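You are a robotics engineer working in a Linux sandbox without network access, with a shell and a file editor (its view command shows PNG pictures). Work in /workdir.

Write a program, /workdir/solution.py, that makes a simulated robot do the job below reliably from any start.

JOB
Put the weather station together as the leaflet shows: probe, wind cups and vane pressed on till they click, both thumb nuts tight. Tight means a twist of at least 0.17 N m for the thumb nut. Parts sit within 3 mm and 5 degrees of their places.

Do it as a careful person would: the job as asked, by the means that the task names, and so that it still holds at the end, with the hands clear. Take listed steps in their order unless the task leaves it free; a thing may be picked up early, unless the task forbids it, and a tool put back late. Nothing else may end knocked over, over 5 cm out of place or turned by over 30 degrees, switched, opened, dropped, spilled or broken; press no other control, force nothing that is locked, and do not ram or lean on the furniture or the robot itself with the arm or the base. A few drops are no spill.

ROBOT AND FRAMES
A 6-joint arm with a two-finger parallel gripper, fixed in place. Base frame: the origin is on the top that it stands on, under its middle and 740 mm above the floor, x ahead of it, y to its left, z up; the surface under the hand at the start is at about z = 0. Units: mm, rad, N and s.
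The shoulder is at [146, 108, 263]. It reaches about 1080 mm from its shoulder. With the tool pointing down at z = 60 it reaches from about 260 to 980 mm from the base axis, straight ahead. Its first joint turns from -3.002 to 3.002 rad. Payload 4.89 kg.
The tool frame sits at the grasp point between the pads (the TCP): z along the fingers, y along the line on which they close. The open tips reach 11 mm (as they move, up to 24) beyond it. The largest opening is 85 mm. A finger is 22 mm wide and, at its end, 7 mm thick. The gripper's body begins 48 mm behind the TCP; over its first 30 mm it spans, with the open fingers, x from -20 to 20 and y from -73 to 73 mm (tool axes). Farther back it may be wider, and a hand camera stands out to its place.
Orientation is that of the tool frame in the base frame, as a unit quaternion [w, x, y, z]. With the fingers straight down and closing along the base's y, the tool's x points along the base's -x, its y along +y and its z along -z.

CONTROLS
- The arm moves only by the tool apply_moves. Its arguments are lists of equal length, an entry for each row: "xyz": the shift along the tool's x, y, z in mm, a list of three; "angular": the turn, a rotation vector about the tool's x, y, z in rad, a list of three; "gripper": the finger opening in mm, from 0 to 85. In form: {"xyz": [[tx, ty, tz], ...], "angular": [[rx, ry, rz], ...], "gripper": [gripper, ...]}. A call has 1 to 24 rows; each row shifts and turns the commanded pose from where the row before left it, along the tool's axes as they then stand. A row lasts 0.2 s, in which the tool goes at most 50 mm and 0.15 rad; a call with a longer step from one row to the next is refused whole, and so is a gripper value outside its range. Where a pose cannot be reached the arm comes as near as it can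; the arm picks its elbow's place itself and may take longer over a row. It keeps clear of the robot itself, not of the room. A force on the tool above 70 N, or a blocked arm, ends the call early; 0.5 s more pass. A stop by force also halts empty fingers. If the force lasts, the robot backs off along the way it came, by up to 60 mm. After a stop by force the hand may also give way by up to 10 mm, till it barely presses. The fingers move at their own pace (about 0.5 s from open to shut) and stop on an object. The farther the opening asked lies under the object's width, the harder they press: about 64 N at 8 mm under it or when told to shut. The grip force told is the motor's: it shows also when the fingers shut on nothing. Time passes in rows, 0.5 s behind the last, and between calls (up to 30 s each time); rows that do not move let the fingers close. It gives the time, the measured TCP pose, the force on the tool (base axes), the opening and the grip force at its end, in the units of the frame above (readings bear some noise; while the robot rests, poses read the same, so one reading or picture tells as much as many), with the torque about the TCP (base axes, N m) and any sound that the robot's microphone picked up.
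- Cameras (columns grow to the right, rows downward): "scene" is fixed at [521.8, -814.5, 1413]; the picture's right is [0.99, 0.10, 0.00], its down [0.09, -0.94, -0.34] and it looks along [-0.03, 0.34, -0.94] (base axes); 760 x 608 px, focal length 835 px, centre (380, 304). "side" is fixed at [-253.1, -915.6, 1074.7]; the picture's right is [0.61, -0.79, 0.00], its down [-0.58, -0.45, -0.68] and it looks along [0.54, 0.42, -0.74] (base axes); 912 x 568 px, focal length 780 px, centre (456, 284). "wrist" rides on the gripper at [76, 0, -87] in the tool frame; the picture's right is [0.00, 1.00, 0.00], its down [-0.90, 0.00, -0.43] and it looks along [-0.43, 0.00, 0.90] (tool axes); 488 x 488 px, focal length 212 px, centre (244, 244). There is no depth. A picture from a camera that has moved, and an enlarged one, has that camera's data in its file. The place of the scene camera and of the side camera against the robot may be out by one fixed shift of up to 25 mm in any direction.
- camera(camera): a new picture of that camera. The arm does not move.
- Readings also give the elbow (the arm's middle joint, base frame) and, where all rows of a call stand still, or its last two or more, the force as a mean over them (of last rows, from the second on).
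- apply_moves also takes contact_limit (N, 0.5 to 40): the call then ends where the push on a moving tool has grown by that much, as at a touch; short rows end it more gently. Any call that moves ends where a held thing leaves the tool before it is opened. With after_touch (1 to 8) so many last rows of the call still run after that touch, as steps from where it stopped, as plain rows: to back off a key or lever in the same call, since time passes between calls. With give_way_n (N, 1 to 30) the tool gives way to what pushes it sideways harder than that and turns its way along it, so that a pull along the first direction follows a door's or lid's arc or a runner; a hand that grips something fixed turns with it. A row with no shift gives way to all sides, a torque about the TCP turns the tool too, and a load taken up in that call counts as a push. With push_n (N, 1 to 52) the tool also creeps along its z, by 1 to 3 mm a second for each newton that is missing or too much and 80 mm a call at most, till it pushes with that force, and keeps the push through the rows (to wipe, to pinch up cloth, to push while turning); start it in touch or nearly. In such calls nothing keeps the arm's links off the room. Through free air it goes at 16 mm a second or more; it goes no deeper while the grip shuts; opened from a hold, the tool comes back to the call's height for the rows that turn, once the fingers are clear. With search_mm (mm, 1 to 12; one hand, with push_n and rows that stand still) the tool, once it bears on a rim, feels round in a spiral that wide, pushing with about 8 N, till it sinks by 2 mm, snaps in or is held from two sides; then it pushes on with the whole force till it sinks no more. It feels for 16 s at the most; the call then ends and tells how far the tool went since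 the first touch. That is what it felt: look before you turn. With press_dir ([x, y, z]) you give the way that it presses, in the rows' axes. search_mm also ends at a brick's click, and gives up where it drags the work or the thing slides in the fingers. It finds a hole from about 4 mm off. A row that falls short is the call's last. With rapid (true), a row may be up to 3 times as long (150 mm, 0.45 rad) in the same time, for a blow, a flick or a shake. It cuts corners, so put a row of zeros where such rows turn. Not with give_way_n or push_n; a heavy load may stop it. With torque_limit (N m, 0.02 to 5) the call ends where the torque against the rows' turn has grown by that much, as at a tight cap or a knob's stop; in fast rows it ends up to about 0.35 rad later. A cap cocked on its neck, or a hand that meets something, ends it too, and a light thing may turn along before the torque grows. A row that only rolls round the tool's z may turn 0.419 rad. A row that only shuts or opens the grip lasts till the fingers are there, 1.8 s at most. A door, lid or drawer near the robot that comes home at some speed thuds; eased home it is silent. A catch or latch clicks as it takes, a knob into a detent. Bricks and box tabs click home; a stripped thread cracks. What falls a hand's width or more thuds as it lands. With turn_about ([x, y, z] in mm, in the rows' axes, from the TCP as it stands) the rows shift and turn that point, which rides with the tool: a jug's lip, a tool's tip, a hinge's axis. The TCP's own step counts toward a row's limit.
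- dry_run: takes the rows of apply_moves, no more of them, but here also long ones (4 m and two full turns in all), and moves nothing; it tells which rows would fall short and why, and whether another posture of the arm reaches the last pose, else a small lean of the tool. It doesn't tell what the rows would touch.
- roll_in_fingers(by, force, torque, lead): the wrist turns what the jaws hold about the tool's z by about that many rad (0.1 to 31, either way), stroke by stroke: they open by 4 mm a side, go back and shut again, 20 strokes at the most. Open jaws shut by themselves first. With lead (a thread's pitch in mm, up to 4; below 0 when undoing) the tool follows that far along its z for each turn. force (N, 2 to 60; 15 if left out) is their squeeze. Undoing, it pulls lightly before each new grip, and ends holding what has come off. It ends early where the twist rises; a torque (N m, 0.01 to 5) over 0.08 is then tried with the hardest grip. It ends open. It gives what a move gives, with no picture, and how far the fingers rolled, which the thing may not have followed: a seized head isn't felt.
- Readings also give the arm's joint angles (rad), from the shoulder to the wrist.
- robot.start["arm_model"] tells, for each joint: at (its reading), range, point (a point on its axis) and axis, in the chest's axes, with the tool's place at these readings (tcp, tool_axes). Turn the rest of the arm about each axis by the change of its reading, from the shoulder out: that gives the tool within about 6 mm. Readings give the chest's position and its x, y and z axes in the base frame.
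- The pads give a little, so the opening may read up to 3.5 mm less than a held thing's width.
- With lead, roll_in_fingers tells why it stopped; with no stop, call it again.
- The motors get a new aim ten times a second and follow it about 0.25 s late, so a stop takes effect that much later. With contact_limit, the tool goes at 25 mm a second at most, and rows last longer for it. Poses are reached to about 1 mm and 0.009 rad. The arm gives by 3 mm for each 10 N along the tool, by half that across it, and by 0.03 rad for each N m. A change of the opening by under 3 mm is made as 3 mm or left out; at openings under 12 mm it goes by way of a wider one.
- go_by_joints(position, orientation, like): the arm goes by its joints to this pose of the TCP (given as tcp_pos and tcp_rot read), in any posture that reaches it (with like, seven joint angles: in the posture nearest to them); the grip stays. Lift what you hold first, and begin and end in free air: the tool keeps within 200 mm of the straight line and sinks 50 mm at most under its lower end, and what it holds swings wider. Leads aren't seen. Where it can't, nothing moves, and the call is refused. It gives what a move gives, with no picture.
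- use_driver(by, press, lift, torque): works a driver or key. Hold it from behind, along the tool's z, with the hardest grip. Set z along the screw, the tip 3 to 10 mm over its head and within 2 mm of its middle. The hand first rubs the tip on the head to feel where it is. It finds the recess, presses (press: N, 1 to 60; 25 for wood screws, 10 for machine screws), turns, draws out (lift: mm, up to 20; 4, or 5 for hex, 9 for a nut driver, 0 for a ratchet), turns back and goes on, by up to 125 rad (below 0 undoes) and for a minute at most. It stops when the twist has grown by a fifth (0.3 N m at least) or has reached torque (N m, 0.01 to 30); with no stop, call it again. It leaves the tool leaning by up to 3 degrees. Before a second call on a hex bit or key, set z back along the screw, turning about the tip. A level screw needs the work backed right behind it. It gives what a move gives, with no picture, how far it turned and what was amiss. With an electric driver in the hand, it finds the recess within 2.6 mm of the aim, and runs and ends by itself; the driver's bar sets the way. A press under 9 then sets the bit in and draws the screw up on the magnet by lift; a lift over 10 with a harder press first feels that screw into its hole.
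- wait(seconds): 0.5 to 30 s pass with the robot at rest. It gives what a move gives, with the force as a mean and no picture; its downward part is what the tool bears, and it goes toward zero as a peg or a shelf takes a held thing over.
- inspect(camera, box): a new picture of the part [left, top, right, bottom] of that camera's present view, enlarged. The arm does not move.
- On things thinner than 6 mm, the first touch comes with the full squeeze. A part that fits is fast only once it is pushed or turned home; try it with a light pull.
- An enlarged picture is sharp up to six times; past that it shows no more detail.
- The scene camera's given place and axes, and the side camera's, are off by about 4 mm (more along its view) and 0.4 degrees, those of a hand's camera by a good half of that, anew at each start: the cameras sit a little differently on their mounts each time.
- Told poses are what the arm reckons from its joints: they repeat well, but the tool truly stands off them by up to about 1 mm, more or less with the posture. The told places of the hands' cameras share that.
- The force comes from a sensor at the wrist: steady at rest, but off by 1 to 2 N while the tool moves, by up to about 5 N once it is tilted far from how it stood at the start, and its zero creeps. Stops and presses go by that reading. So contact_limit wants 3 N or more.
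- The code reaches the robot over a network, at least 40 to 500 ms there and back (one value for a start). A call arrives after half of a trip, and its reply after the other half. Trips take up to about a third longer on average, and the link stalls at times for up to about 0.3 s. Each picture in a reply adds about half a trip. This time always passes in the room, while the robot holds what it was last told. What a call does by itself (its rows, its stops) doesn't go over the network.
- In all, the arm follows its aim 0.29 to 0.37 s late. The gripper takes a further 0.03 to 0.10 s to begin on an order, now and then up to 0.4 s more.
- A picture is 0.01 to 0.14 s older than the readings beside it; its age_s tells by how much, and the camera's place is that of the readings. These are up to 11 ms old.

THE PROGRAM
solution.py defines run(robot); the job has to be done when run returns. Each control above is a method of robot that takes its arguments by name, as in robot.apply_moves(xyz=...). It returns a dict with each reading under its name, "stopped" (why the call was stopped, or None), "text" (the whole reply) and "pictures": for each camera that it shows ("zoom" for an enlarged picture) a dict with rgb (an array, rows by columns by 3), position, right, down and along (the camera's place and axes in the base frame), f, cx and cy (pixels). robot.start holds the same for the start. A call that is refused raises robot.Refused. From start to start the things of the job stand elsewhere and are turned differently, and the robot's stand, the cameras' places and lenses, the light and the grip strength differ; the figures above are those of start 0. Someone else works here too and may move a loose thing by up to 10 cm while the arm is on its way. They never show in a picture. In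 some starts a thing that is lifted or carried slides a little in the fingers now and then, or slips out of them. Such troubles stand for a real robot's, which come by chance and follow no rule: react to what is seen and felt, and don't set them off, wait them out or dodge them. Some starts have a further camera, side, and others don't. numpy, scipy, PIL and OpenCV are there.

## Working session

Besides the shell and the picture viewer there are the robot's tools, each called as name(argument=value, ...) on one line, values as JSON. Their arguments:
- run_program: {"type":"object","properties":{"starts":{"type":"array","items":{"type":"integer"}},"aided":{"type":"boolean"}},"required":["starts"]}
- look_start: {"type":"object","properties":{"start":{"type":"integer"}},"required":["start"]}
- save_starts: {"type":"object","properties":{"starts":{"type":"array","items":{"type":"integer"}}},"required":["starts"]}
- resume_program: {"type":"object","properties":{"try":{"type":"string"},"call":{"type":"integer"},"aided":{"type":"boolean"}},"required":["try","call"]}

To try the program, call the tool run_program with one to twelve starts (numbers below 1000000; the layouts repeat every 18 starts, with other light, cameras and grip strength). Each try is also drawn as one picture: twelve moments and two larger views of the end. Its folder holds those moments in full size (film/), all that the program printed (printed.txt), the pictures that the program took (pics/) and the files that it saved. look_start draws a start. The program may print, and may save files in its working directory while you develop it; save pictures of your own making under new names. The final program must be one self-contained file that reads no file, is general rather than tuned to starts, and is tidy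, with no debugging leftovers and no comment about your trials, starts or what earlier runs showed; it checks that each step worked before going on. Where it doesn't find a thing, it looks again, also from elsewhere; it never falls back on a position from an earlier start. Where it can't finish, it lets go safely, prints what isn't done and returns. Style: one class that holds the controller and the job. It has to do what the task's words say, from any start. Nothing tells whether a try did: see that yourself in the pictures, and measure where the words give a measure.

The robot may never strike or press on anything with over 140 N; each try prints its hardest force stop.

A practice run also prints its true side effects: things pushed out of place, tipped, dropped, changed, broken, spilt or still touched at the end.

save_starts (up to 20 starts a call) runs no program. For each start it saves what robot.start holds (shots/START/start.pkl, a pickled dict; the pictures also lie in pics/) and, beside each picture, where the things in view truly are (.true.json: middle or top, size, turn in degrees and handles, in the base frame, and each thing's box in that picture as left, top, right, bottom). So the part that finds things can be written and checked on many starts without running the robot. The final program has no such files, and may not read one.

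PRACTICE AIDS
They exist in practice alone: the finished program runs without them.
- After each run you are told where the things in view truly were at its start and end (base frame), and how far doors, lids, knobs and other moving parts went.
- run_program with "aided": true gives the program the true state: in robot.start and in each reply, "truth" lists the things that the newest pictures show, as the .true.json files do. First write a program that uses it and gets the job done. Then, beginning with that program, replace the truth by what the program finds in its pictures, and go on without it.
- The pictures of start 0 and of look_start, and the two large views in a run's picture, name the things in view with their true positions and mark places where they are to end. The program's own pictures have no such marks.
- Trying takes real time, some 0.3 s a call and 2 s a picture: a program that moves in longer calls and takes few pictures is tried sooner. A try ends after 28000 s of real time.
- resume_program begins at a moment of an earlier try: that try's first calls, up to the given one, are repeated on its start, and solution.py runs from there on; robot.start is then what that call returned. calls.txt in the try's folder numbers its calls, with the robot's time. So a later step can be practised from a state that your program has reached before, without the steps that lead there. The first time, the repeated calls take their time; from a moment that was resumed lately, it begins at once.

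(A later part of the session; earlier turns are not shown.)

```bash
cd /workdir; cat dev/src/30_vision.py dev/src/40_detect.py dev/src/50_plan.py
```

```text
# ---------------------------------------------------------------- pictures and edges

def make_view(picture, fix=np.eye(4)):
    """A picture with its camera; `fix` is the camera's true pose in its told frame."""
    told = pose(picture["position"], Rotation.from_matrix(
        np.array([picture["right"], picture["down"], picture["along"]]).T).as_rotvec())
    return SimpleNamespace(rgb=np.ascontiguousarray(picture["rgb"][..., :3]), told=told, frame=told @ fix,
                           f=picture["f"], centre=np.array([picture["cx"], picture["cy"]]) - .5,
                           shown=np.ones(picture["rgb"].shape[:2], np.float32), hiders=[], slopes={})


def project(view, points, frame=None):
    local = carry(inverse(view.frame if frame is None else frame), points)
    return view.centre + view.f * local[..., :2] / np.maximum(local[..., 2:], 1)


def back_project(view, pixels, height):
    """Where the rays through these pixels meet the level plane at this height."""
    flat = (np.asarray(pixels, float) - view.centre) / view.f
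    rays = np.concatenate([flat, np.ones(flat.shape[:-1] + (1,))], -1) @ view.frame[:3, :3].T
    return view.frame[:3, 3] + rays * (height - view.frame[2, 3]) / np.minimum(rays[..., 2:], -1e-3)


def in_picture(view, pixels, border=2):
    return ((pixels >= border) & (pixels < np.array(view.rgb.shape[1::-1]) - border - 1)).all(-1)


def edge_strength(view, pixels, normals, tones, blur):
    """The step of colour across the normals at these pixels (rows: edges, columns: trial places)."""
    if blur not in view.slopes:
        image = cv2.GaussianBlur(np.sqrt(view.rgb.astype(np.float32) + 6) * 16, (0, 0), blur)
        view.slopes[blur] = [cv2.Sobel(image, cv2.CV_32F, dx, 1 - dx, ksize=1) * 1.25 * blur for dx in (1, 0)]
    maps = pixels.astype(np.float32)
    normals = normals.astype(np.float32)
    step = sum(cv2.remap(slope, maps, None, cv2.INTER_LINEAR) * normals[..., i, None]
               for i, slope in enumerate(view.slopes[blur]))
    signed = np.maximum(-tones[:, None] * step.mean(-1), 0)
    return np.where(tones[:, None] == 0, np.sqrt((step ** 2).mean(-1)), signed)


def visible_edges(view, solids, frame):
    """The edge samples of a shape that the view shows, with their pixels and normals there."""
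    eye = carry(inverse(frame), view.frame[:3, 3])
    rows = edges_of(solids, eye)
    index = np.flatnonzero(in_picture(view, project(view, carry(frame, rows[:, :3])), 4))
    index = index[in_sight(rows[index, :3], eye, solids)]
    index = index[in_sight(carry(frame, rows[index, :3]), view.frame[:3, 3], view.hiders, 1.)]
    rows = rows[index]
    pixels, ahead, outward = (project(view, carry(frame, rows[:, :3] + .2 * shift))
                              for shift in (0, rows[:, 3:6], rows[:, 6:9]))
    normals = unit((ahead - pixels)[:, ::-1] * (1, -1))
    normals *= np.where((normals * (outward - pixels)).sum(1) < 0, -1, 1)[:, None]
    scale = view.f / norm(rows[:, :3] - eye)
    return SimpleNamespace(points=rows[:, :3], tones=rows[:, 9], pixels=pixels, normals=normals, scale=scale,
                           index=index, eye=eye)


def match_edges(view, solids, frame, reach):
    """Moves each visible edge sample to the best colour step within `reach` mm across it."""
    seen = visible_edges(view, solids, frame)
    seen.weight = np.zeros(len(seen.points))
    if len(seen.points):
        span = max(3, int(reach * np.median(seen.scale) + 1.5))
        offsets = np.arange(-span, span + 1.)
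        trial = seen.pixels[:, None] + seen.normals[:, None] * offsets[:, None]
        step = edge_strength(view, trial, seen.normals[:, None], seen.tones, 1.2)
        peak = (step[:, 1:-1] >= step[:, :-2]) & (step[:, 1:-1] > step[:, 2:])
        merit = peak * np.sqrt(step[:, 1:-1]) * np.exp(-.6 * (offsets[1:-1] / span) ** 2)
        best, row = merit.argmax(1) + 1, np.arange(len(step))
        left, middle, right = step[row, best - 1], step[row, best], step[row, best + 1]
        shift = offsets[best] + np.clip(.5 * (left - right) / np.minimum(left - 2 * middle + right, -1e-6), -1, 1)
        seen.pixels = seen.pixels + seen.normals * shift[:, None]
        seen.weight = peak[row, best - 1] * np.clip((middle - 3) / 22, 0, 1)
    return seen


def fit_edges(views, solids, locate, spread, slack):
    """Fits parameters, zero at first and good to `spread`, to the edges in the views.

    locate(parameters, view) gives the poses of the shape and of the camera; at first the edges lie within
    `slack` mm of their places. Returns the parameters and the share of the edges that were found in place.
    """
    spread = np.array(spread, float)
    guess, share = np.zeros(len(spread)), 0.
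    for reach in np.geomspace(1.3 * slack, .5, 4 + int(np.log2(slack))):
        matches = []
        for view in views:
            frame, camera = locate(guess * spread, view)
            matches.append(match_edges(SimpleNamespace(**{**vars(view), "frame": camera}), solids, frame, reach))
        weight = np.concatenate([seen.weight for seen in matches])
        if (weight > 0).sum() < 12:
            return guess * spread, 0.

        def misses(values):
            out = []
            for each, seen in zip(views, matches):
                shape, camera = locate(values * spread, each)
                off = project(each, carry(shape, seen.points), camera) - seen.pixels
                out.append((off * seen.normals).sum(1) / seen.scale)
            return np.concatenate(out)

        miss, grain = misses(guess), 1 / np.concatenate([seen.scale for seen in matches])
        slope = np.array([misses(guess + 1e-3 * way) - miss for way in np.eye(len(guess))]).T * 1e3
        step = np.zeros(len(guess))
        for width in reach * np.array([1, .6, .4, .3, .25, .25]):
            trust = weight / (1 + ((miss + slope @ step) / np.maximum(width, grain / 2)) ** 2) ** 2 / .3 ** 2
            matrix = slope.T @ (trust[:, None] * slope) + np.eye(len(guess))
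            step = -np.linalg.solve(matrix, slope.T @ (trust * miss) + guess)
        guess = guess + step
        share = np.mean((weight > .1) & (np.abs(miss + slope @ step) < np.maximum(.3, grain)))
    return guess * spread, share


# ---------------------------------------------------------------- finding things by colour and outline

def blank_out(view, spheres, solids):
    """Marks the pixels that these balls and solids cover as showing nothing of use."""
    for ball, pixel in zip(spheres, project(view, spheres[:, :3])):
        depth = (ball[:3] - view.frame[:3, 3]) @ view.frame[:3, 2]
        if depth > ball[3]:
            cv2.circle(view.shown, tuple(pixel.astype(int)), int(ball[3] * view.f / depth), 0, -1)
    for body in solids:
        if carry(inverse(view.frame), corners(body))[:, 2].min() > 30:
            cv2.fillConvexPoly(view.shown, cv2.convexHull(project(view, corners(body)).astype(np.int32)), 0)


def colour_maps(view):
    """Which pixels have each of the parts' colours, judged against the blue table round them."""
    image = cv2.GaussianBlur(view.rgb.astype(np.float32), (0, 0), .6) + 6
    red, green, blue = cv2.split(image)
    warmth, hue = (red - blue) / (red + blue), (green - blue) / np.maximum(red - blue, 1)
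    bare = (warmth < -.16) & (blue > green) & (view.shown > 0)
    if bare.mean() < .01:
        bare = warmth <= np.percentile(warmth, 5)
    bare &= blue > .6 * np.percentile(blue[bare], 60)
    usual = np.median(image[bare], 0)
    for _ in range(3):
        weight = bare.astype(np.float32)
        table = ((cv2.blur(image * weight[..., None], (81, 81)) + .02 * usual)
                 / (cv2.blur(weight, (81, 81))[..., None] + .02))
        redder, greener, light = cv2.split(image / table)
        tint = np.log(redder / light)
        bare = (tint < .14) & (warmth < -.08) & (light > .65) & (view.shown > 0)
    grey = (warmth > -.22) & (warmth < .07) & (tint > .17)
    white = grey & (greener > 1.15)
    black = (light < .52) & (warmth < .1) & (red < .42 * table[..., 2])
    maps = {"shown": view.shown > 0, "table": (tint < .2) & (warmth < -.08) & ~black, "black": black, "white": white,
            "collar": white, "dark": ~white & (light < .9), "bore": ~white & (light < .7),
            "paper": grey & (red > .42 * table[..., 2]),
            "steel": (warmth < .1) & (tint > .15), "cell": ~white & (warmth < -.08),
            "red": (warmth > .12) & (hue < .17), "orange": (warmth > .06) & (hue > .17) & (hue < .62),
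            "brass": (warmth > .045) & (hue > .55) & (hue < 1.6)}
    return {name: mask * view.shown for name, mask in maps.items()}


def overhead(view, maps, centre, radius, pixel):
    """The colour maps as a camera at the same place would see them looking straight down."""
    eye = view.frame[:3, 3]
    size = int(2 * radius / pixel)
    top = SimpleNamespace(frame=pose(eye, X * PI), f=eye[2] / pixel, pixel=pixel,
                          centre=size / 2 + (eye[:2] - centre[:2]) * (1, -1) / pixel)
    ground = back_project(top, np.stack(np.meshgrid(np.arange(size), np.arange(size)), -1), 0)
    source = project(view, ground).astype(np.float32)
    blur = max(.3, .4 * pixel * view.f / norm(eye - centre))
    top.maps = {name: cv2.remap(cv2.GaussianBlur(mask, (0, 0), blur), source, None, cv2.INTER_LINEAR)
                for name, mask in maps.items()}
    return top


def template(top, kind, frame):
    """The regions of each colour that a part covers, and the table round it; with their upper left pixel."""
    shape = PARTS[kind].shape
    hulls = carry(frame, PARTS[kind].hulls)
    outlines = project(top, hulls)
    ring = int(np.clip(PARTS[kind].radius / 7, 7, 30) / top.pixel)
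    low = np.floor(outlines.min((0, 1))).astype(int) - ring - 2
    high = np.ceil(outlines.max((0, 1))).astype(int) + ring + 3
    names = sorted({body.colour for body in shape if body.colour})
    canvas = np.zeros(np.minimum(high - low, 400)[::-1], np.uint8)
    for k in np.argsort(hulls[..., 2].max(1).round(1), kind="stable"):
        label = 2 + names.index(shape[k].colour) if shape[k].colour else 1
        cv2.fillConvexPoly(canvas, cv2.convexHull(((outlines[k] - low) * 16).astype(np.int32)), label, shift=4)
    away = cv2.distanceTransform((canvas == 0).astype(np.uint8), cv2.DIST_L2, 3)
    regions = {name: canvas == 2 + k for k, name in enumerate(names)}
    regions["table"] = (away > 0) & (away <= ring)
    return {name: mask.astype(np.float32) for name, mask in regions.items() if mask.any()}, low


def slide_template(top, kind, frame, reach):
    """The best score of a part shifted by up to `reach` mm on the table, and its pose there."""
    regions, low = template(top, kind, frame)
    colour, span = PARTS[kind].colour, int(reach / top.pixel) + 1
    if colour not in regions or "table" not in regions:
        return 0., frame
    size = tuple(int(n) + 2 * span for n in regions["table"].shape[::-1])

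    def share(name, region):
        window = cv2.warpAffine(top.maps[name], np.c_[np.eye(2), span - low], size)
        return np.clip(cv2.matchTemplate(window, region, cv2.TM_CCORR) / region.sum(), 0, 1)

    ring = regions.pop("table")
    shown = np.maximum(share("shown", ring), .5)
    score = np.minimum(share("table", ring) / shown / .6, 1) * np.maximum(1 - share(colour, ring) / shown, 0) ** 1.5
    for name, region in regions.items():
        shown = share("shown", region)
        agrees = share(name, region) / np.maximum(shown, .6)
        score = score * (agrees * (.85 + .15 * shown) if name == colour else .3 + .7 * agrees)
    row, column = np.unravel_index(score.argmax(), score.shape)
    shift = np.array([column - span, span - row, 0]) * top.pixel
    return score[row, column], pose(shift * (1 - carry(frame, PARTS[kind].middle)[2] / top.frame[2, 3])) @ frame


def seeds(top, kind, count):
    """Places where the part's colour is dense and there is table round it."""
    model = PARTS[kind]
    size = int(model.radius / top.pixel) | 1
    lure = cv2.GaussianBlur(top.maps[model.colour], (0, 0), size / 2.5)
    lure *= cv2.blur(top.maps["table"], (3 * size, 3 * size)) ** (1 if kind == "leaflet" else 3)
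    for _ in range(count):
        _, best, _, spot = cv2.minMaxLoc(lure)
        if best < .012:
            return
        yield back_project(top, spot, carry(model.rests[0], model.middle)[2])
        cv2.circle(lure, spot, size, 0, -1)


def best_pose(top, kind, spot, suits):
    """The score and pose of the best way in which a part can lie near this spot."""
    model = PARTS[kind]

    def turned(frame, angle):
        pivot = pose(carry(frame, model.middle))
        return pivot @ spin(Z, angle) @ inverse(pivot) @ frame

    def best_of(frames, reach):
        return max((slide_template(top, kind, frame, reach) for frame in frames if suits(frame)),
                   key=lambda result: result[0], default=(0, None))

    frames = []
    for rest in model.rests:
        start = pose((spot - carry(rest, model.middle)) * (1, 1, 0)) @ rest
        period = model.period if rest[2, 2] > .99 else 2 * PI
        frames += [turned(start, angle) for angle in np.arange(0, max(period, .1), PI / 12)]
    score, frame = best_of(frames, .6 * model.radius)
    for step in (.09, .03):
        if score > .2 and len(frames) > 1:
            score, frame = best_of([turned(frame, k * step) for k in range(-2, 3)], 2 * step * model.radius)
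    return score, frame


def outline(view, thing):
    """The pixels that a thing covers in a view."""
    mask = np.zeros(view.shown.shape, np.uint8)
    for body, points in zip(PARTS[thing.kind].shape, project(view, carry(thing.frame, PARTS[thing.kind].hulls))):
        if body.colour:
            cv2.fillConvexPoly(mask, cv2.convexHull(points.round().astype(np.int32)), 1)
    return mask > 0


def detect(view, kinds, centre, radius, suits=lambda frame: True):
    """The things of these kinds that a view shows within `radius` of a point, best first."""
    maps, tops, found, kept = colour_maps(view), {}, [], []
    for kind in kinds:
        pixel = {"leaflet": 8, "station": 4}.get(kind, 2.5 if PARTS[kind].radius > 40 else 1.5)
        if pixel not in tops:
            tops[pixel] = overhead(view, maps, centre, radius + 50 * pixel, pixel)
        for spot in seeds(tops[pixel], kind, 9 if PARTS[kind].colour in ("white", "black") else 5):
            if norm((spot - centre)[:2]) < radius + PARTS[kind].radius:
                score, frame = best_pose(tops[pixel], kind, spot, suits)
                if score > .38:
                    found.append(thing_at(kind, frame, score))
    claimed = np.zeros(view.shown.shape, bool)
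    for thing in sorted(found, key=lambda thing: -thing.score):
        mask = outline(view, thing)
        if (mask & claimed).sum() < .15 * mask.sum():
            claimed |= mask
            kept.append(thing)
    return [thing for thing in kept if norm((middle_of(thing) - centre)[:2]) < radius]


# ---------------------------------------------------------------- ways of taking and viewing things

def grasps(thing, table):
    """The tool poses from which the fingers can take a thing where it lies, with a cost for each."""
    model = PARTS[thing.kind]
    sides = (PI / 2, -PI / 2) if model.period == PI else np.arange(24) * PI / 12
    lying = lean_of(thing.frame) > 1
    leans = np.radians([30, 37, 44, 51, 58, 75, 90, 105, 120, 135] if lying else [6, 12, 18, 25, 32])
    for side, lean in product(sides, [0, *leans, *-leans]):
        tool = thing.frame @ pose(Z * model.pinch, Z * side) @ spin(Y, lean) @ DOWN
        tool = backed(tool, tip_reach(model.width) - model.bite)
        slant, roll = PI - lean_of(tool), abs(tool[2, 1])
        if slant > 1 or roll > .52:
            continue
        tips = [(x, y * (model.width / 2 + 7), tip_reach(model.width)) for x in (-11, 11) for y in (-1, 1)]
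        up = unit(Z - tool[2, 1] * tool[:3, 1])
        tool = pose(up * max(0, table + 1.2 - carry(tool, tips)[:, 2].min()) / up[2]) @ tool
        if carry(inverse(thing.frame) @ tool, tips)[:, 2].min() < model.pinch + 5 or lying:
            yield tool, 2 * roll + slant ** 2 * (1 if lying else 6)


def facing_point(facing, target, distance):
    """The tool pose, turned as `facing`, whose camera sees the target from this distance, clear of the fingers."""
    return pose(target - carry(facing @ CAMERA, unit(np.array([0, -.32, 1])) * distance)) @ facing


def viewpoints(target, distance):
    """Tool poses from which the hand camera looks down at a point, with a cost for each."""
    across = np.cross(unit((target - SHOULDER) * (1, 1, 0)), Z)
    for lean, yaw in product((0, .25, -.25, .5, -.5, .75), np.arange(12) * PI / 6):
        yield facing_point(spin(across, lean) @ spin(Z, yaw) @ DOWN, target, distance), 4 * abs(lean)


def lifted(tool, height, outward):
    """The joints for this pose raised to a height and moved outward, or as near to that as the arm reaches."""
    way = unit((tool[:3, 3] - SHOULDER) * (1, 1, 0))
    for shift in (0, -40, 40, -80, 80, -130, 130, -200, -280, -400):
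        joints = joints_for(pose(way * (outward + shift) + Z * max(0, height - tool[2, 3])) @ tool)
        if joints is not None and joints[1] > -.45:
            return joints
    return None


def sweep(stops):
    """Joint angles in small steps along straight lines in joint space, pausing at each stop."""
    path = [stops[0]]
    for start, end in zip(stops, stops[1:]):
        if np.abs(end - start).max() > .008:
            count = max(np.abs(end - start).max() / .11, apart(links(start)[-1], links(end)[-1]) / 32)
            path += [*np.linspace(start, end, int(count) + 2)[1:], end]
    return path + [stops[-1]]


def strain(joints):
    """A cost for postures near the ends of the arm's reach or of its joints' ranges."""
    if joints is None or abs(joints[4] - PI / 2) > 1.25 or joints[1] < -.45:
        return 99
    return 3 * max(0, .5 - joints[2]) + 8 * max(0, -.05 - joints[1]) + .04 * joints[5] ** 2 + 2 * max(0, abs(joints[5]) - 2.7)


def crowding(gap):
    """A cost for passing things closely."""
    return 99 if gap < 1.5 else .15 * max(0, 8 - gap) + .6 * max(0, 4 - gap)
```

```bash
cd /workdir; cat dev/src/60_ctrl.py
```

```text
# ---------------------------------------------------------------- the controller

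APPROACH, SAFE_HEIGHT, WIDE_OPEN = 45, 400, 85


class Assembler:
    """Drives the robot through the job. A step that goes wrong raises RuntimeError and is tried anew."""

    def __init__(self, robot):
        self.robot = robot
        self.note(robot.start)
        self.opening = WIDE_OPEN
        self.lenses = {name: make_view(robot.start["pictures"][name]) for name in ("wrist", "scene")}
        self.mount = inverse(self.tool) @ self.lenses["wrist"].told
        self.fixes = {name: np.eye(4) for name in self.lenses}
        self.station = self.leaflet = self.held = self.overview = None
        self.things, self.fitted, self.bearings = [], [], []

    # ------------------------------------------------------------ moving

    def note(self, reply):
        self.tool = pose(reply["tcp_pos"], Rotation.from_quat(np.roll(reply["tcp_rot"], -1)).as_rotvec())
        self.joints = np.delete(reply["joint angles"], 2)
        self.width, self.force = reply["gripper_width"], np.array(reply["ft_force"])
        return reply

    def send(self, *poses, **options):
        """Moves the tool along straight lines through these poses; returns the last reply."""
        path = [self.tool]
        for goal in poses:
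            start = path[-1]
            count = int(max(apart(start, goal) / 45, norm(turn_of(inverse(start) @ goal)) / .14)) + 1
            path += [between(start, goal, (k + 1) / count) for k in range(count)]
        rows = [inverse(a) @ b for a, b in zip(path, path[1:])]
        for first in range(0, len(rows), 24):
            batch = rows[first:first + 24]
            reply = self.note(self.robot.apply_moves(
                xyz=[row[:3, 3].round(3).tolist() for row in batch],
                angular=[turn_of(row).round(5).tolist() for row in batch],
                gripper=[float(self.opening)] * len(batch), **options))
            if reply["stopped"]:
                break
        return reply

    def settle(self, goal, tolerance=.35):
        """Corrects the tool's pose until it reads as the goal."""
        for _ in range(5):
            miss = self.tool[:3, 3] - goal[:3, 3]
            if norm(miss * (1, 1, .4)) < tolerance and norm(turn_of(inverse(goal) @ self.tool)) < .008:
                return
            self.send(goal, goal)

    def set_fingers(self, opening):
        self.opening = min(WIDE_OPEN, opening)
        self.send(*[self.tool] * 4)

    def held_thing(self):
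        return thing_at(self.held.kind, self.tool @ self.held.frame)

    def table(self):
        """The height of the table top as the arm reckons it."""
        return self.station.frame[2, 3]

    def built(self):
        """The station with what is fitted to it."""
        if not self.station:
            return []
        return [self.station] + [thing_at(each.kind, self.station.frame @ each.frame) for each in self.fitted]

    def obstacles(self, without=None):
        solids = STAND + shape_of(*self.built(), *(thing for thing in self.things if thing is not without))
        return solids + (shape_of(self.leaflet) if self.leaflet else [])

    def room(self, path, opening, solids, load=None, margins=None):
        """The narrowest gap that the hand, its load and the arm leave at these joint angles."""
        if any(joints is None for joints in path):
            return -99.
        hand = hand_balls(round(opening))
        if load:
            points = carry(load.frame, PARTS[load.kind].points)
            hand = np.vstack([hand, np.c_[points, np.ones(len(points))]])
        spheres = np.vstack([np.vstack([moved(links(joints)[-1], hand) + (0, 0, 0, margin), arm_balls(joints)])
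                             for joints, margin in zip(path, margins or [0] * len(path))])
        return min(clearance(spheres, solids), (spheres[:, 2] - spheres[:, 3] + 8 * (spheres[:, 3] < 7)).min() - 1)

    def route(self, goal, opening):
        """Joint angles along a free way to the goal, as low as may be, or None."""
        end, solids = joints_for(goal), self.obstacles()
        if self.room([end], opening, solids, self.held) < 1:
            return None
        least = min(1, self.room([self.joints], opening, solids, self.held) - 2)
        for berth, outward, height in product((18, 5), (0, 130, -130), (0, 130, 180, 230, 290, 350, 430)):
            stops = [self.joints, lifted(self.tool, height, outward), lifted(goal, height, outward), end]
            if any(joints is None for joints in stops):
                continue
            path = sweep(stops)
            tools = [links(joints)[-1] for joints in path]
            margins = [berth * min(1, apart(tool, tools[0]) / 90, apart(tool, goal) / 90) for tool in tools]
            if self.room(path, opening, solids, self.held, margins) > least:
                return path
        return None

    def travel(self, goal, opening=None):
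        """Goes to the goal through free air; tells whether there was a way."""
        path = self.route(goal, self.width if opening is None else opening)
        if path is None:
            return False
        if opening is not None:
            self.opening = opening
        model_error = self.tool[:3, 3] - links(self.joints)[-1][:3, 3]
        tools = [pose(model_error * (1 - k / len(path))) @ links(joints)[-1] for k, joints in enumerate(path)]
        reply = self.send(*tools[1:], goal)
        if reply["stopped"] or apart(self.tool, goal) > 12:
            raise RuntimeError(f"the arm did not get where it was sent ({reply['stopped']})")
        return True

    def travel_to_any(self, choices, opening=None):
        """Goes to the cheapest of these (pose, cost) choices that can be reached."""
        ranked = [(cost + np.abs(joints - self.joints)[[0, 3, 4, 5]].sum() / 3 + strain(joints), k, goal)
                  for k, (goal, cost) in enumerate(choices) if (joints := joints_for(goal)) is not None]
        return any(self.travel(goal, opening) for cost, _, goal in sorted(ranked)[:30] if cost < 99)

    # ------------------------------------------------------------ looking

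    def look(self, camera="wrist", points=None):
        """A new picture, enlarged round these points if any are given, with the robot marked in it."""
        if points is None:
            picture = self.robot.camera(camera=camera)["pictures"][camera]
        else:
            lens = self.lenses[camera]
            pixels = project(lens, points, self.tool @ self.mount @ self.fixes[camera])
            limit = np.array(lens.rgb.shape[1::-1])
            size = int(np.clip(np.ptp(pixels, axis=0).max() + 14, limit.max() / 6 + 1, limit.min()))
            corner = np.clip((pixels.min(0) + pixels.max(0) - size) / 2, 0, limit - size).astype(int)
            picture = self.robot.inspect(camera=camera, box=np.r_[corner, corner + size].tolist())["pictures"]["zoom"]
        view = make_view(picture, self.fixes[camera])
        view.hiders = placed(self.tool, hand_shape(self.width))
        if camera == "wrist":
            blank_out(view, np.zeros((0, 4)), view.hiders)
        else:
            body = np.vstack([arm_balls(self.joints), moved(self.tool, hand_balls(WIDE_OPEN))])
            blank_out(view, body + (0, 0, 0, 8 if self.station else 20), STAND)
        return view

    def measure(self, thing, view, slack, pivot=None):
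        """Refines the pose of a thing on the table, known to `slack` mm; returns the share of edges found."""
        others = [each for each in self.built() + self.things if each is not thing]
        view.hiders = view.hiders + shape_of(*others, *([self.held_thing()] if self.held else []))
        pivot, start = pose(middle_of(thing) if pivot is None else pivot), thing.frame
        tip = .04 if thing.kind == "vane" else .003
        values, share = fit_edges([view], PARTS[thing.kind].shape, lambda v, seen: (nudged(start, pivot, v), seen.frame),
                                  (slack, slack, .15, tip, tip, slack / PARTS[thing.kind].radius), slack)
        if share > .4:
            thing.frame = nudged(start, pivot, values)
        return share

    def update_things(self, view, centre, radius):
        """Replaces what is known of the loose things round a point by what this view shows."""
        blank_out(view, np.zeros((0, 4)), shape_of(*self.built()) + (shape_of(self.leaflet)[:1] if self.leaflet else []))
        found = [thing_at(each.kind, raised(each.frame, self.table()), each.score)
                 for each in detect(view, LOOSE, centre, radius)]
        bare = colour_maps(view)["table"] > 0

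        def superseded(old):
            covered = outline(view, old)
            return (covered.any() and bare[covered].mean() > .6) or any(
                (covered & outline(view, new)).sum() > .25 * covered.sum() > 0 for new in found)

        self.things = [old for old in self.things if not superseded(old)] + found
        return found

    def survey(self):
        """Puts a scene picture together from two with the arm in different places."""
        if self.tool[2, 3] < 150:
            self.travel_to_any((raised(self.tool, height), -height / 100) for height in (100, 200))
        view = self.look("scene")
        if not self.bearings:
            sighted = detect(view, ["station", "plate", "vane", "funnel", "wheel"], SHOULDER * (1, 1, 0), 1050)
            self.bearings = [np.arctan2(*(middle_of(each) - SHOULDER)[1::-1]) for each in sighted if each.score > .55]
            self.bearings = self.bearings or [self.joints[0] + .3]
        asides = []
        for bearing in np.linspace(min(self.bearings), max(self.bearings), 7):
            goal = spin(Z, bearing) @ pose((440, 0, SAFE_HEIGHT)) @ DOWN
            goal[:2, 3] += SHOULDER[:2]
            trial = SimpleNamespace(**{**vars(view), "shown": np.ones_like(view.shown)})
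            blank_out(trial, arm_balls(joints_for(goal)) + (0, 0, 0, 25), [])
            asides.append((goal, 400 * np.mean((trial.shown + view.shown) == 0)))
        self.travel_to_any(asides)
        second = self.look("scene")
        view.rgb = np.where(second.shown[..., None] > 0, second.rgb, view.rgb)
        view.shown, view.hiders = np.maximum(view.shown, second.shown), []
        self.overview = view
        return view

    def find_station(self):
        """Finds the station in the scene camera, then measures it with the hand camera."""
        self.station = None
        for _ in range(3):
            view = self.survey()
            for rough in detect(view, ["station"], SHOULDER * (1, 1, 0), 1050)[:2]:
                self.leaflet = self.leaflet or self.find_leaflet(view, rough)
                if self.travel_to_any(viewpoints(middle_of(rough), 400)):
                    close = self.look()
                    for station in detect(close, ["station"], middle_of(rough), 130)[:1]:
                        if self.measure(station, close, 5) > .4:
                            self.station = station
                            return rough
        raise RuntimeError("the station is not to be seen")

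    @staticmethod
    def find_leaflet(view, station):
        view = SimpleNamespace(**{**vars(view), "shown": view.shown.copy()})
        blank_out(view, np.zeros((0, 4)), shape_of(station))

        def faces_station(frame):
            away = (frame[:3, 3] - middle_of(station))[:2]
            return norm(away) > 140 and unit(away) @ frame[:2, 1] > .7

        best = None
        for leaflet in detect(view, ["leaflet"], middle_of(station), 540, faces_station):
            start = leaflet.frame
            values, share = fit_edges([view], PARTS["leaflet"].shape, lambda v, seen: (nudged(start, start, v), seen.frame),
                                      (15, 15, 1, 1e-3, 1e-3, .1), 16)
            if not best or leaflet.score + share > best.score:
                best = thing_at("leaflet", nudged(start, start, values) if share > .3 else start, leaflet.score + share)
        return best

    def calibrate(self):
        """Finds the hand camera's true place on the gripper from views of the station from all sides."""
        views, start = [], self.station.frame
        points = carry(start, list(product((-35, 115), (-45, 45), (50, ROD_TOP))))
        first = yaw_of(self.tool @ DOWN) + self.joints[5]
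        for turn, lean in ((2.4, 0), (1.6, .6), (.8, 0), (0, .6), (-.8, 0), (-1.6, .6), (-2.4, 0)):
            facing = spin(Z, first + turn) @ spin(Y, -lean) @ DOWN
            if any(self.travel(facing_point(facing, points.mean(0), distance)) for distance in (215, 260)):
                views.append(self.look("wrist", points))
        if len(views) < 3:
            raise RuntimeError("the hand cannot get round the station")
        values, share = fit_edges(views, PARTS["station"].shape,
                                  lambda v, seen: (nudged(start, start, v), seen.told @ pose(v[6:9], v[9:])),
                                  (4, 4, 2, .002, .002, .02, 2.5, 2.5, 4, .005, .005, .005), 6)
        if share < .45:
            raise RuntimeError("the views of the station do not agree")
        self.station.frame, self.fixes["wrist"] = nudged(start, start, values), pose(values[6:9], values[9:])

    def register_overview(self, rough):
        """Corrects the scene camera's place so that it shows the station where it truly is."""
        view = self.overview
        start = pose((middle_of(self.station) - middle_of(rough)) * (1, 1, 0)) @ view.frame
        values, share = fit_edges([view], PARTS["station"].shape, lambda v, seen: (self.station.frame, pose(v) @ start),
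                                  (4, 4, 12), 6)
        view.frame = pose(values) @ start if share > .3 else start
        self.fixes["scene"] = inverse(view.told) @ view.frame

    def prepare(self):
        self.send(raised(self.tool, max(0, SAFE_HEIGHT - self.tool[2, 3])))
        rough = self.find_station()
        self.calibrate()
        self.register_overview(rough)
        self.leaflet = self.find_leaflet(self.overview, self.station)
        self.update_things(self.overview, middle_of(self.station), 900)

    def sight(self, kind, point):
        """Looks round a point from above; returns the thing of this kind that lies nearest to it, if any."""
        if not self.travel_to_any(viewpoints(point * (1, 1, 0), 270), WIDE_OPEN):
            return None
        view = self.look()
        found = [thing for thing in self.update_things(view, point, 190) if thing.kind == kind]
        for thing in sorted(found, key=lambda thing: norm(middle_of(thing) - point)):
            if self.measure(thing, self.look("wrist", carry(thing.frame, PARTS[kind].points)), 3) > .4:
                return thing
        return None

    def find(self, kind):
        """A loose thing of this kind, measured closely: looked for where it was seen, then everywhere."""
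        for again in (False, True):
            if again:
                self.update_things(self.survey(), middle_of(self.station), 900)
            for guess in sorted((thing for thing in self.things if thing.kind == kind), key=lambda thing: -thing.score):
                thing = self.sight(kind, middle_of(guess))
                if thing:
                    return thing
        for x, y in product((40, -200, 280, -440, 520), (-130, 130)):
            thing = self.sight(kind, carry(self.station.frame, (x, y, 0)))
            if thing:
                return thing
        raise RuntimeError(f"no loose {kind} is to be seen")

    # ------------------------------------------------------------ taking things

    def plan(self, thing, targets, rise):
        """The best way to take a thing and bring it down, from `rise` above, to one of these (pose, cost) targets."""
        model, solids = PARTS[thing.kind], self.obstacles(without=thing)
        picks = list(grasps(thing, self.table()))
        options = sorted((pick_cost + cost + 3 * (PI - lean_of(target @ inverse(thing.frame) @ tool)) ** 2, k, n)
                         for k, (tool, pick_cost) in enumerate(picks) for n, (target, cost) in enumerate(targets))

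        @lru_cache(None)
        def taking(k):
            path = [joints_for(backed(picks[k][0], distance)) for distance in (0, 15, 30, APPROACH)]
            ways = [(crowding(self.room(path, model.width + spare, solids + shape_of(thing))) + cost, model.width + spare)
                    for spare, cost in ((18, 0), (10, .3))]
            return min(ways)[0] + strain(path[0]) + strain(path[-1]), min(ways)[1]

        best, lowest = None, 50
        for cost, k, n in options:
            if cost > lowest:
                break
            if cost + taking(k)[0] > lowest:
                continue
            grasp, target = inverse(thing.frame) @ picks[k][0], targets[n][0]
            path = [joints_for(raised(target @ grasp, height)) for height in np.arange(0, rise + 55, 10)]
            path += [joints_for(backed(target @ grasp, distance)) for distance in (20, APPROACH)]
            cost += taking(k)[0] + strain(path[0]) + strain(path[-3])
            if cost < lowest:
                cost += crowding(min(self.room(path, model.width + spare, solids) for spare in (0, 10)))
            if cost < lowest:
                best, lowest = SimpleNamespace(grasp=grasp, opening=taking(k)[1], target=target), cost
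        return best

    def pick(self, thing, plan):
        """Takes the thing as planned, lifts it a little and measures how it sits in the fingers."""
        model = PARTS[thing.kind]
        if not self.travel(backed(thing.frame @ plan.grasp, APPROACH), plan.opening):
            raise RuntimeError(f"there is no free way to the {thing.kind}")
        if self.measure(thing, self.look("wrist", carry(thing.frame, model.points)), 1.5) < .4:
            raise RuntimeError(f"the {thing.kind} is no longer where it was")
        goal = thing.frame @ plan.grasp
        self.send(backed(goal, 22))
        self.send(backed(goal, 4), contact_limit=6)
        if apart(self.tool, goal) < 7:
            self.settle(backed(goal, 3), .5)
            self.send(goal, contact_limit=6)
        if apart(self.tool, goal) > 2.5:
            self.send(backed(goal, APPROACH))
            raise RuntimeError(f"the fingers met something on their way to the {thing.kind}")
        self.set_fingers(model.width - 7)
        if not -4 < self.width - model.width < 2:
            self.set_fingers(plan.opening)
            self.send(backed(goal, APPROACH))
            raise RuntimeError(f"the fingers did not close on the {thing.kind}")
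        self.things = [other for other in self.things if other is not thing]
        self.held = thing_at(thing.kind, inverse(self.tool) @ thing.frame)
        self.held.frame[1, 3] -= carry(self.held.frame, Z * model.pinch)[1]
        self.send(backed(self.tool, APPROACH))

    def measure_held(self):
        """Measures how the held thing sits in the fingers."""
        model, start = PARTS[self.held.kind], self.held.frame
        if self.width < model.width - 4.5:
            raise RuntimeError(f"the {self.held.kind} has slipped out of the fingers")
        view = self.look("wrist", carry(self.tool @ start, model.points))
        pivot = pose(carry(start, Z * model.pinch))
        values, share = fit_edges([view], model.shape, lambda v, seen: (self.tool @ nudged(start, pivot, v), seen.frame),
                                  (1.5, .3, 1, .01, .04, .015), 2)
        if share < .4:
            raise RuntimeError(f"the {self.held.kind} does not sit in the fingers as it should")
        self.held.frame = nudged(start, pivot, values)

    def holding_at(self, frame):
        """The tool pose that puts the held thing in this pose."""
        return frame @ inverse(self.held.frame)

    def let_go(self):
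        """Opens the fingers and draws them back; returns the thing where it was left."""
        thing, self.held = self.held_thing(), None
        self.set_fingers(PARTS[thing.kind].width + 10)
        self.send(backed(self.tool, APPROACH))
        return thing

    # ------------------------------------------------------------ fitting things

    def seats(self, step):
        """The poses in which a part may sit at its place, with a cost for each."""
        period = PARTS[step.kind].period or PI / 6
        turns = np.arange(0, 2 * PI - .01, period)
        return [(self.station.frame @ step.seat @ spin(Z, turn), 0) for turn in turns]

    def check_station(self, step, seat):
        """Measures the station afresh round a place, with the held thing carried just beside it."""
        hover = self.holding_at(raised(self.station.frame @ seat, step.entry - seat[2, 3] + 25))
        away = (hover[:3, 3] - carry(hover, CAMERA[:3, 3])) * (1, 1, 0)
        if not any(self.travel(pose(away * share) @ hover) for share in (1, .5, 0)):
            raise RuntimeError("there is no free way to the station")
        mark = step.seat[:3, 3] * (1, 1, 0) + Z * step.entry
        points = carry(self.station.frame, mark + np.array(list(product((-50, 50), (-45, 45), (-30, 0)))))
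        if self.measure(self.station, self.look("wrist", points), 1, carry(self.station.frame, mark)) < .4:
            raise RuntimeError("the station is no longer where it was")

    def lower_onto(self, step, seat, push):
        """Lowers the held thing onto its place until it is stopped; returns how far above its seat it is."""
        frame, rise = self.station.frame @ seat, step.entry - seat[2, 3]
        self.send(self.holding_at(raised(frame, rise + 12)))
        self.measure_held()
        self.send(self.holding_at(raised(frame, rise + 3)))
        self.settle(self.holding_at(raised(frame, rise + 3)))
        self.send(raised(self.tool, -rise - 6), contact_limit=push)
        return (inverse(frame) @ self.held_thing().frame)[2, 3]
```

```bash
cd /workdir; cat dev/hooks.py dev/e4.py dev/load.py dev/fm.py dev/t_plan.py
```

```text
# ================= dev hooks
import pickle, time, os
_fit=fit_edges; _N=[0]; _LOG=[]
def fit_edges(views,solids,locate,spread,slack):
    v,share=_fit(views,solids,locate,spread,slack)
    import inspect as _i
    who=_i.stack()[1].function
    for view in views[:4]:
        frame,cam=locate(v,view); w=SimpleNamespace(**{**vars(view),'frame':cam})
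        im=view.rgb.copy(); s=visible_edges(w,solids,frame); m=match_edges(w,solids,frame,.5)
        for p,q,wt,sc in zip(s.pixels,m.pixels,m.weight,m.scale):
            ok=wt>.1 and norm(p-q)/sc<max(.3,1/sc)
            cv2.circle(im,tuple((p*8).astype(int)),10,(0,255,0) if ok else (255,0,255),-1,cv2.LINE_AA,3)
        cv2.putText(im,f'{_N[0]} {who} {share:.2f}',(4,16),0,.55,(255,255,0),2)
        cv2.imwrite(f'fit{_N[0]:03d}.jpg',im[...,::-1]); _N[0]+=1
    log(f'  fit{_N[0]-1} {who} {share:.2f}',np.round(v[:3],2),np.round(v[3:6],3),np.round(v[6:],3) if len(v)>6 else '')
    return v,share
def log(*a):
    with open('log.txt','a') as f: print(*a,file=f)
class Spy:
    def __init__(s,r): s._r=r; s.start=r.start; s.Refused=r.Refused; s.n=0; s.last=r.start
    def __getattr__(s,name):
        f=getattr(s._r,name)
        def g(**k):
            r=f(**k); s.n+=1; s.last=r
            if name not in('camera','inspect'):
                o={a:b for a,b in k.items() if a not in('xyz','angular','gripper')}
                if o or r.get('stopped') or 'sound' in r['text'].lower():
                    log(f"  #{s.n} t{r.get('t')} {name} {o} z{r.get('tcp_pos')} F{r.get('ft_force')} T{r.get('torque')} w{r.get('gripper_width')} stop={r.get('stopped')}",{a:b for a,b in r.items() if a not in KNOWN})
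            return r
        return g
KNOWN={'t','tcp_pos','tcp_rot','ft_force','torque','gripper_width','gripper_force','joint angles','elbow',"joints allow a turn about the tool's z of",'stopped','text','pictures','truth','chest position','chest axes'}
def truths(A,kind):
    T=A.robot.last.get('truth') or []
    if isinstance(T,dict): T=T['things']
    return [(t['centre'],t['yaw'],t['tilt']) for t in T if t['name'].split()[-1]==kind]
def keep(A,name):
    A.ncall=A.robot.n; d={k:v for k,v in vars(A).items() if k!='robot'}
    pickle.dump(d,open(f'state_{name}.pkl','wb')); log('STATE',name,'call',A.robot.n)
def begin(robot):
    if 'scene' in robot.start.get('pictures',{}) and robot.start.get('t',1)==0: return Assembler(Spy(robot)),None
    run_,name=open('/workdir/dev/resume.txt').read().split()
    A=Assembler.__new__(Assembler); vars(A).update(pickle.load(open(f'/workdir/runs/{run_}/state_{name}.pkl','rb'))); A.robot=Spy(robot); A.robot.n=A.ncall if hasattr(A,'ncall') else 0
    return A,name


def run(robot):
    A,at=begin(robot); t0=time.time()
    try:
        if not at: A.prepare(); log('station',A.station.frame[:3,3].round(2),np.degrees(yaw_of(A.station.frame)).round(2),[(t.kind,middle_of(t)[:2].round().tolist(),round(float(t.score),2)) for t in A.things+[A.leaflet]],time.time()-t0)
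        if not at: keep(A,'prep')
        for k,st in enumerate(STEPS[:2]):
            thing=A.find(st.kind); plan=A.plan(thing,A.seats(st),st.entry-st.seat[2,3])
            log(st.kind,middle_of(thing).round(1),truths(A,st.kind))
            A.pick(thing,plan); log('width',A.width)
            A.measure_held(); seat=inverse(A.station.frame)@plan.target
            A.check_station(st,seat); keep(A,f'hover{k}')
            h=A.lower_onto(st,seat,8); log('height',h,A.force); A.look(); keep(A,f'down{k}')
            log(A.robot.wait(seconds=.5)['text'])
            A.let_go(); A.fitted.append(thing_at(st.kind,seat)); A.look(); log(truths(A,st.kind)); keep(A,f'done{k}')
            if st.kind=='probe':
                top=A.station.frame@pose(Z*(103+3))
                A.travel(backed(top@spin(Z,PI/2)@DOWN,24+50),0); A.send(backed(top@spin(Z,PI/2)@DOWN,24+8))
                A.send(backed(top@spin(Z,PI/2)@DOWN,10),contact_limit=4)
                for n in range(12):
                    r=A.send(backed(A.tool,-1.5),A.tool@pose(Z*1.5)) if 0 else A.note(A.robot.apply_moves(xyz=[[0,0,1.5],[0,0,0]],angular=[[0,0,0]]*2,gripper=[0,0]))
                    log('press',A.tool[2,3].round(2),A.force,{a:b for a,b in r.items() if a not in KNOWN})
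                    if A.force[2]>45: break
                A.send(backed(A.tool,70)); A.look(); log(truths(A,'probe'))
    except Exception as e:
        import traceback; log(traceback.format_exc()[-700:]); keep(A,'fail')
    log('real',time.time()-t0)
import sys,pickle,json,glob,time,os
os.environ['OPENBLAS_NUM_THREADS']='1'
for _f in sorted(glob.glob('/workdir/dev/src/*.py')): exec(compile(open(_f).read(),_f,'exec'))
sys.path.insert(0,'/workdir/dev'); from mont import mont
NAMES={'base':'station'}
def truth(s):
    T={}
    for k in range(s%18,54,18):
      for f in glob.glob(f'/workdir/shots/{k}/pics/*.true.json'):
        for t in json.load(open(f))['things']:
            n=t['name'].split()[-1]; t['kind']=NAMES.get(n,n)
            if not any(o['kind']==t['kind'] and norm(np.array(o['centre'])-t['centre'])<5 for o in T.values()): T[(n,tuple(t['centre']))]=t
    return list(T.values())
def start(s): return pickle.load(open(f'/workdir/shots/{s}/start.pkl','rb'))
def draw(view,things):
    im=view.rgb.copy()
    for t in things:
        for b in PARTS[t.kind].shape:
            cv2.polylines(im,[cv2.convexHull((project(view,carry(t.frame,corners(b)))*8).astype(np.int32))],True,(255,255,0),1,cv2.LINE_AA,3)
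        cv2.putText(im,f"{t.kind[:3]}{getattr(t,'score',0)*100:.0f}",tuple((project(view,middle_of(t))+(8,-8)).astype(int)),0,.45,(255,0,255),1)
    return im
def overlay(view,solids,frame,reach=.5):
    im=view.rgb.copy(); s=visible_edges(view,solids,frame); m=match_edges(view,solids,frame,reach)
    for p,q,w,sc in zip(s.pixels,m.pixels,m.weight,m.scale):
        ok=w>.1 and norm(p-q)/sc<max(.3,1/sc)
        cv2.circle(im,tuple((p*8).astype(int)),10,(0,255,0) if ok else (255,0,255),-1,cv2.LINE_AA,3)
    return im
import sys,glob,cv2; sys.path.insert(0,'/workdir/dev'); from mont import mont
d=glob.glob(f'/workdir/runs/{int(sys.argv[1]):03d}_*')[0]
fs=[f'{d}/fit{k:03d}.jpg' for k in eval(sys.argv[2])] if sys.argv[2][0] in '[r' else sorted(glob.glob(f'{d}/{sys.argv[2]}'))[eval('slice('+(sys.argv[5] if len(sys.argv)>5 else 'None')+')')]
ims=[cv2.imread(f) for f in fs]
mont([i[...,::-1] for i in ims if i is not None],'/workdir/dev/view/a.png',int(sys.argv[3]) if len(sys.argv)>3 else 4,int(sys.argv[4]) if len(sys.argv)>4 else 440,labels=None if 'fit' in fs[0] else [f.split('/')[-1] for f in fs])
exec(open('/workdir/dev/load.py').read())
SC=pickle.load(open('/workdir/dev/scenes.pkl','rb'))
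def setup(L):
    A=Assembler(SimpleNamespace(start=start(L))); th=[thing_at(t.kind,t.frame.copy()) for t in SC[L]]
    A.station=[t for t in th if t.kind=='station'][0]; A.leaflet=([t for t in th if t.kind=='leaflet']+[None])[0]; A.things=[t for t in th if t.kind in LOOSE]
    if L==9: A.leaflet.frame=pose((337,330,0),Z*np.radians(58))
    if L==4: A.leaflet.frame=pose((20,20,0))@A.leaflet.frame
    return A
if __name__=='__main__':
  for L in eval(sys.argv[1]):
    A=setup(L); out=[]; t0=time.time()
    for st in STEPS:
        c=[t for t in A.things if t.kind==st.kind]
        if not c: out.append(f'{st.kind}:absent'); continue
        t=min(c,key=lambda t:norm(middle_of(t)-middle_of(A.station)))
        p=A.plan(t,A.seats(st),st.entry-st.seat[2,3])
        if p is None:
            n=sum(A.room([joints_for(backed(g,d)) for d in (0,15,30,45)],PARTS[t.kind].width+10,A.obstacles())>1 for g,_ in grasps(t,0))
            out.append(f'{st.kind}:NONE({n})')
        else:
            a,b=np.degrees(PI-lean_of(t.frame@p.grasp)),np.degrees(PI-lean_of(p.target@p.grasp))
            if a>1 or b>1: out.append(f'{st.kind}:{a:.0f}/{b:.0f}'+('' if st.kind not in('probe','vane') else '^' if (p.target@p.grasp)[2,0]>0 else 'v'))
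        A.things=[o for o in A.things if o is not t]; A.fitted.append(thing_at(st.kind,st.seat))
    print(L,f'{time.time()-t0:.0f}s',' '.join(out))
```

```bash
cd /workdir; ls runs; ls dev dev/view; ls runs/016_start0 | head -50; cat runs/016_start0/log.txt | cut -c1-260 | head -60
```

```text
002_start4
003_start4
004_start0
005_start0
008_start9
009_start9
010_start0
011_start0
012_start0
013_start0
014_start0
015_start0
016_start0
dev:
col.py
col2.py
d1.py
d2.py
d3.py
dims.py
e1.py
e2.py
e3.py
e4.py
fix0.pkl
fm.py
hooks.py
lib0.py
load.py
mk.sh
mkscenes.py
mont.py
resume.txt
scenes.pkl
src
st.py
t_arm.py
t_col.py
t_det.py
t_plan.py
tri.py
view

dev/view:
a.png
b.png
scenes0.png
scenes1.png
scenes2.png
calls.txt
film
film.png
fit000.jpg
fit001.jpg
fit002.jpg
fit003.jpg
fit004.jpg
fit005.jpg
fit006.jpg
fit007.jpg
fit008.jpg
log.txt
pics
printed.txt
solution.py
state_done0.pkl
state_down0.pkl
state_fail.pkl
state_hover0.pkl
  fit0 measure 0.87 [ 0.54 -0.72  0.03] [0.    0.    0.038] 
probe [  96.9 -292.4    8.6] []
  fit1 measure 0.98 [-0.03  0.28  0.04] [0.    0.001 0.002] 
  #7 t66.5 apply_moves {'contact_limit': 6} z[112.3, -295.2, 30.2] F[-0.7, 1.8, -2.4] T[-0.07, 0.11, 0.12] w33.3 stop=None {}
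  #10 t70.6 apply_moves {'contact_limit': 6} z[108.7, -293.8, 28.9] F[-0.9, 2.0, -2.4] T[-0.13, 0.1, 0.13] w33.3 stop=None {}
width 14.4
  fit2 measure_held 0.90 [-0.23 -0.11  0.33] [ 0.     0.003 -0.   ] 
  fit3 measure 0.81 [ 0.09 -0.06  0.02] [0.002 0.001 0.003] 
STATE hover0 call 16
  fit4 measure_held 0.98 [-0.32 -0.14  0.26] [ 0.001 -0.003 -0.001] 
  #19 t87.0 apply_moves {} z[444.1, -246.5, 121.5] F[-1.8, -0.9, 8.0] T[-0.02, 0.42, -0.03] w14.4 stop=stopped in row 1: the force on the tool passed its limit at 84 N (the readings are from after the stop); the commanded pose is now the measured one {'stops s
  #21 t89.7 apply_moves {} z[440.1, -244.8, 119.9] F[-1.1, -0.1, 38.2] T[-0.3, 1.17, -0.67] w14.4 stop=stopped in row 2: the force on the tool passed its limit at 103 N (the readings are from after the stop); the commanded pose is now the measured one {'stops 
  #23 t92.3 apply_moves {} z[442.3, -245.8, 120.8] F[1.0, -2.4, 10.2] T[0.04, 0.58, -0.13] w14.4 stop=stopped in row 2: the force on the tool passed its limit at 98 N (the readings are from after the stop); the commanded pose is now the measured one {'stops so
  #25 t95.2 apply_moves {'contact_limit': 8} z[442.1, -246.1, 120.6] F[0.8, -0.2, 6.5] T[0.01, 0.37, -0.03] w14.4 stop=stopped in row 1: the force on the tool changed by as much as was asked; the commanded pose now lies on the row's line, as far along as the t
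height 28.508007789979487 [ 0.8 -0.2  6.5]
STATE down0 call 26
  #27 t97.2 wait {'seconds': 0.5} z[442.1, -246.1, 120.6] F[0.6, 0.4, 6.9] T[-0.01, 0.39, -0.03] w14.4 stop=None {'mean force': [0.48, 0.43, 6.78], 'stops so far': '3, the hardest at 103 N'}
t: 97.2
tcp_pos: [442.1, -246.1, 120.6]
tcp_rot: [0.309, 0.099, 0.943, -0.075]
ft_force: [0.6, 0.4, 6.9]
mean force: [0.48, 0.43, 6.78]
torque: [-0.01, 0.39, -0.03]
gripper_width: 14.4
gripper_force: 40.3
joint angles: [-1.119, 0.387, 0.0, 2.663, 3.547, 1.134, -0.798]
elbow: [136.0, -142.0, 656.1]
chest position: [0.1, 0.2, 263.0]
chest axes: [[1.0, 0.0, 0.0001], [0.0, 1.0, 0.0], [-0.0001, 0.0, 1.0]]
stops so far: 3, the hardest at 103 N
[]
STATE done0 call 30
  #33 t109.2 apply_moves {'contact_limit': 4} z[461.2, -249.2, 117.3] F[0.1, 0.3, 1.2] T[-0.02, -0.03, 0.02] w0.0 stop=None {'stops so far': '3, the hardest at 103 N'}
press 116.4 [0.1 0.5 1. ] {'stops so far': '3, the hardest at 103 N'}
press 114.6 [0.2 0.2 1. ] {'stops so far': '3, the hardest at 103 N'}
press 113.2 [0.4 0.  0.9] {'stops so far': '3, the hardest at 103 N'}
press 111.3 [0.5 0.3 0.7] {'stops so far': '3, the hardest at 103 N'}
press 110.1 [0.2 0.4 0.6] {'stops so far': '3, the hardest at 103 N'}
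press 108.3 [0.3 0.1 0.7] {'stops so far': '3, the hardest at 103 N'}
press 107.3 [0.3 0.1 0.8] {'stops so far': '3, the hardest at 103 N'}
press 105.2 [ 0.3 -0.1  0.9] {'stops so far': '3, the hardest at 103 N'}
press 104.1 [ 0.3 -0.2  0.9] {'stops so far': '3, the hardest at 103 N'}
press 102.0 [0.2 0.1 0.9] {'stops so far': '3, the hardest at 103 N'}
press 101.0 [ 0.2 -0.1  1.1] {'stops so far': '3, the hardest at 103 N'}
press 99.1 [ 0.2 -0.1  1. ] {'stops so far': '3, the hardest at 103 N'}
[]
  fit5 measure 0.93 [ 0.57  0.33 -0.03] [-0.001 -0.001  0.026] 
plate [ 239.2 -332.9    9.1] []
  fit6 measure 0.99 [ 0.01 -0.15  0.04] [ 0.001  0.    -0.   ] 
  #54 t145.5 apply_moves {'contact_limit': 6} z[238.9, -333.3, 26.8] F[0.2, -0.1, 0.9] T[0.02, 0.02, 0.01] w72.2 stop=None {'stops so far': '3, the hardest at 103 N'}
  #56 t148.1 apply_moves {'contact_limit': 6} z[239.9, -331.8, 22.7] F[0.1, 0.0, 0.7] T[0.0, -0.01, -0.02] w72.2 stop=None {'stops so far': '3, the hardest at 103 N'}
width 54.0
  fit7 measure_held 0.85 [-0.32  0.48 -0.21] [ 0.002 -0.001  0.01 ] 
  fit8 measure 0.07 [ 0.33 -0.66  0.  ] [-0. -0.  0.] 
Traceback (most recent call last):
  File "solution.py", line 1202, in run
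    A.check_station(st,seat); keep(A,f'hover{k}')
    ~~~~~~~~~~~~~~~^^^^^^^^^
  File "solution.py", line 1133, in check_station
    raise RuntimeError("the station is no longer where it was")
```

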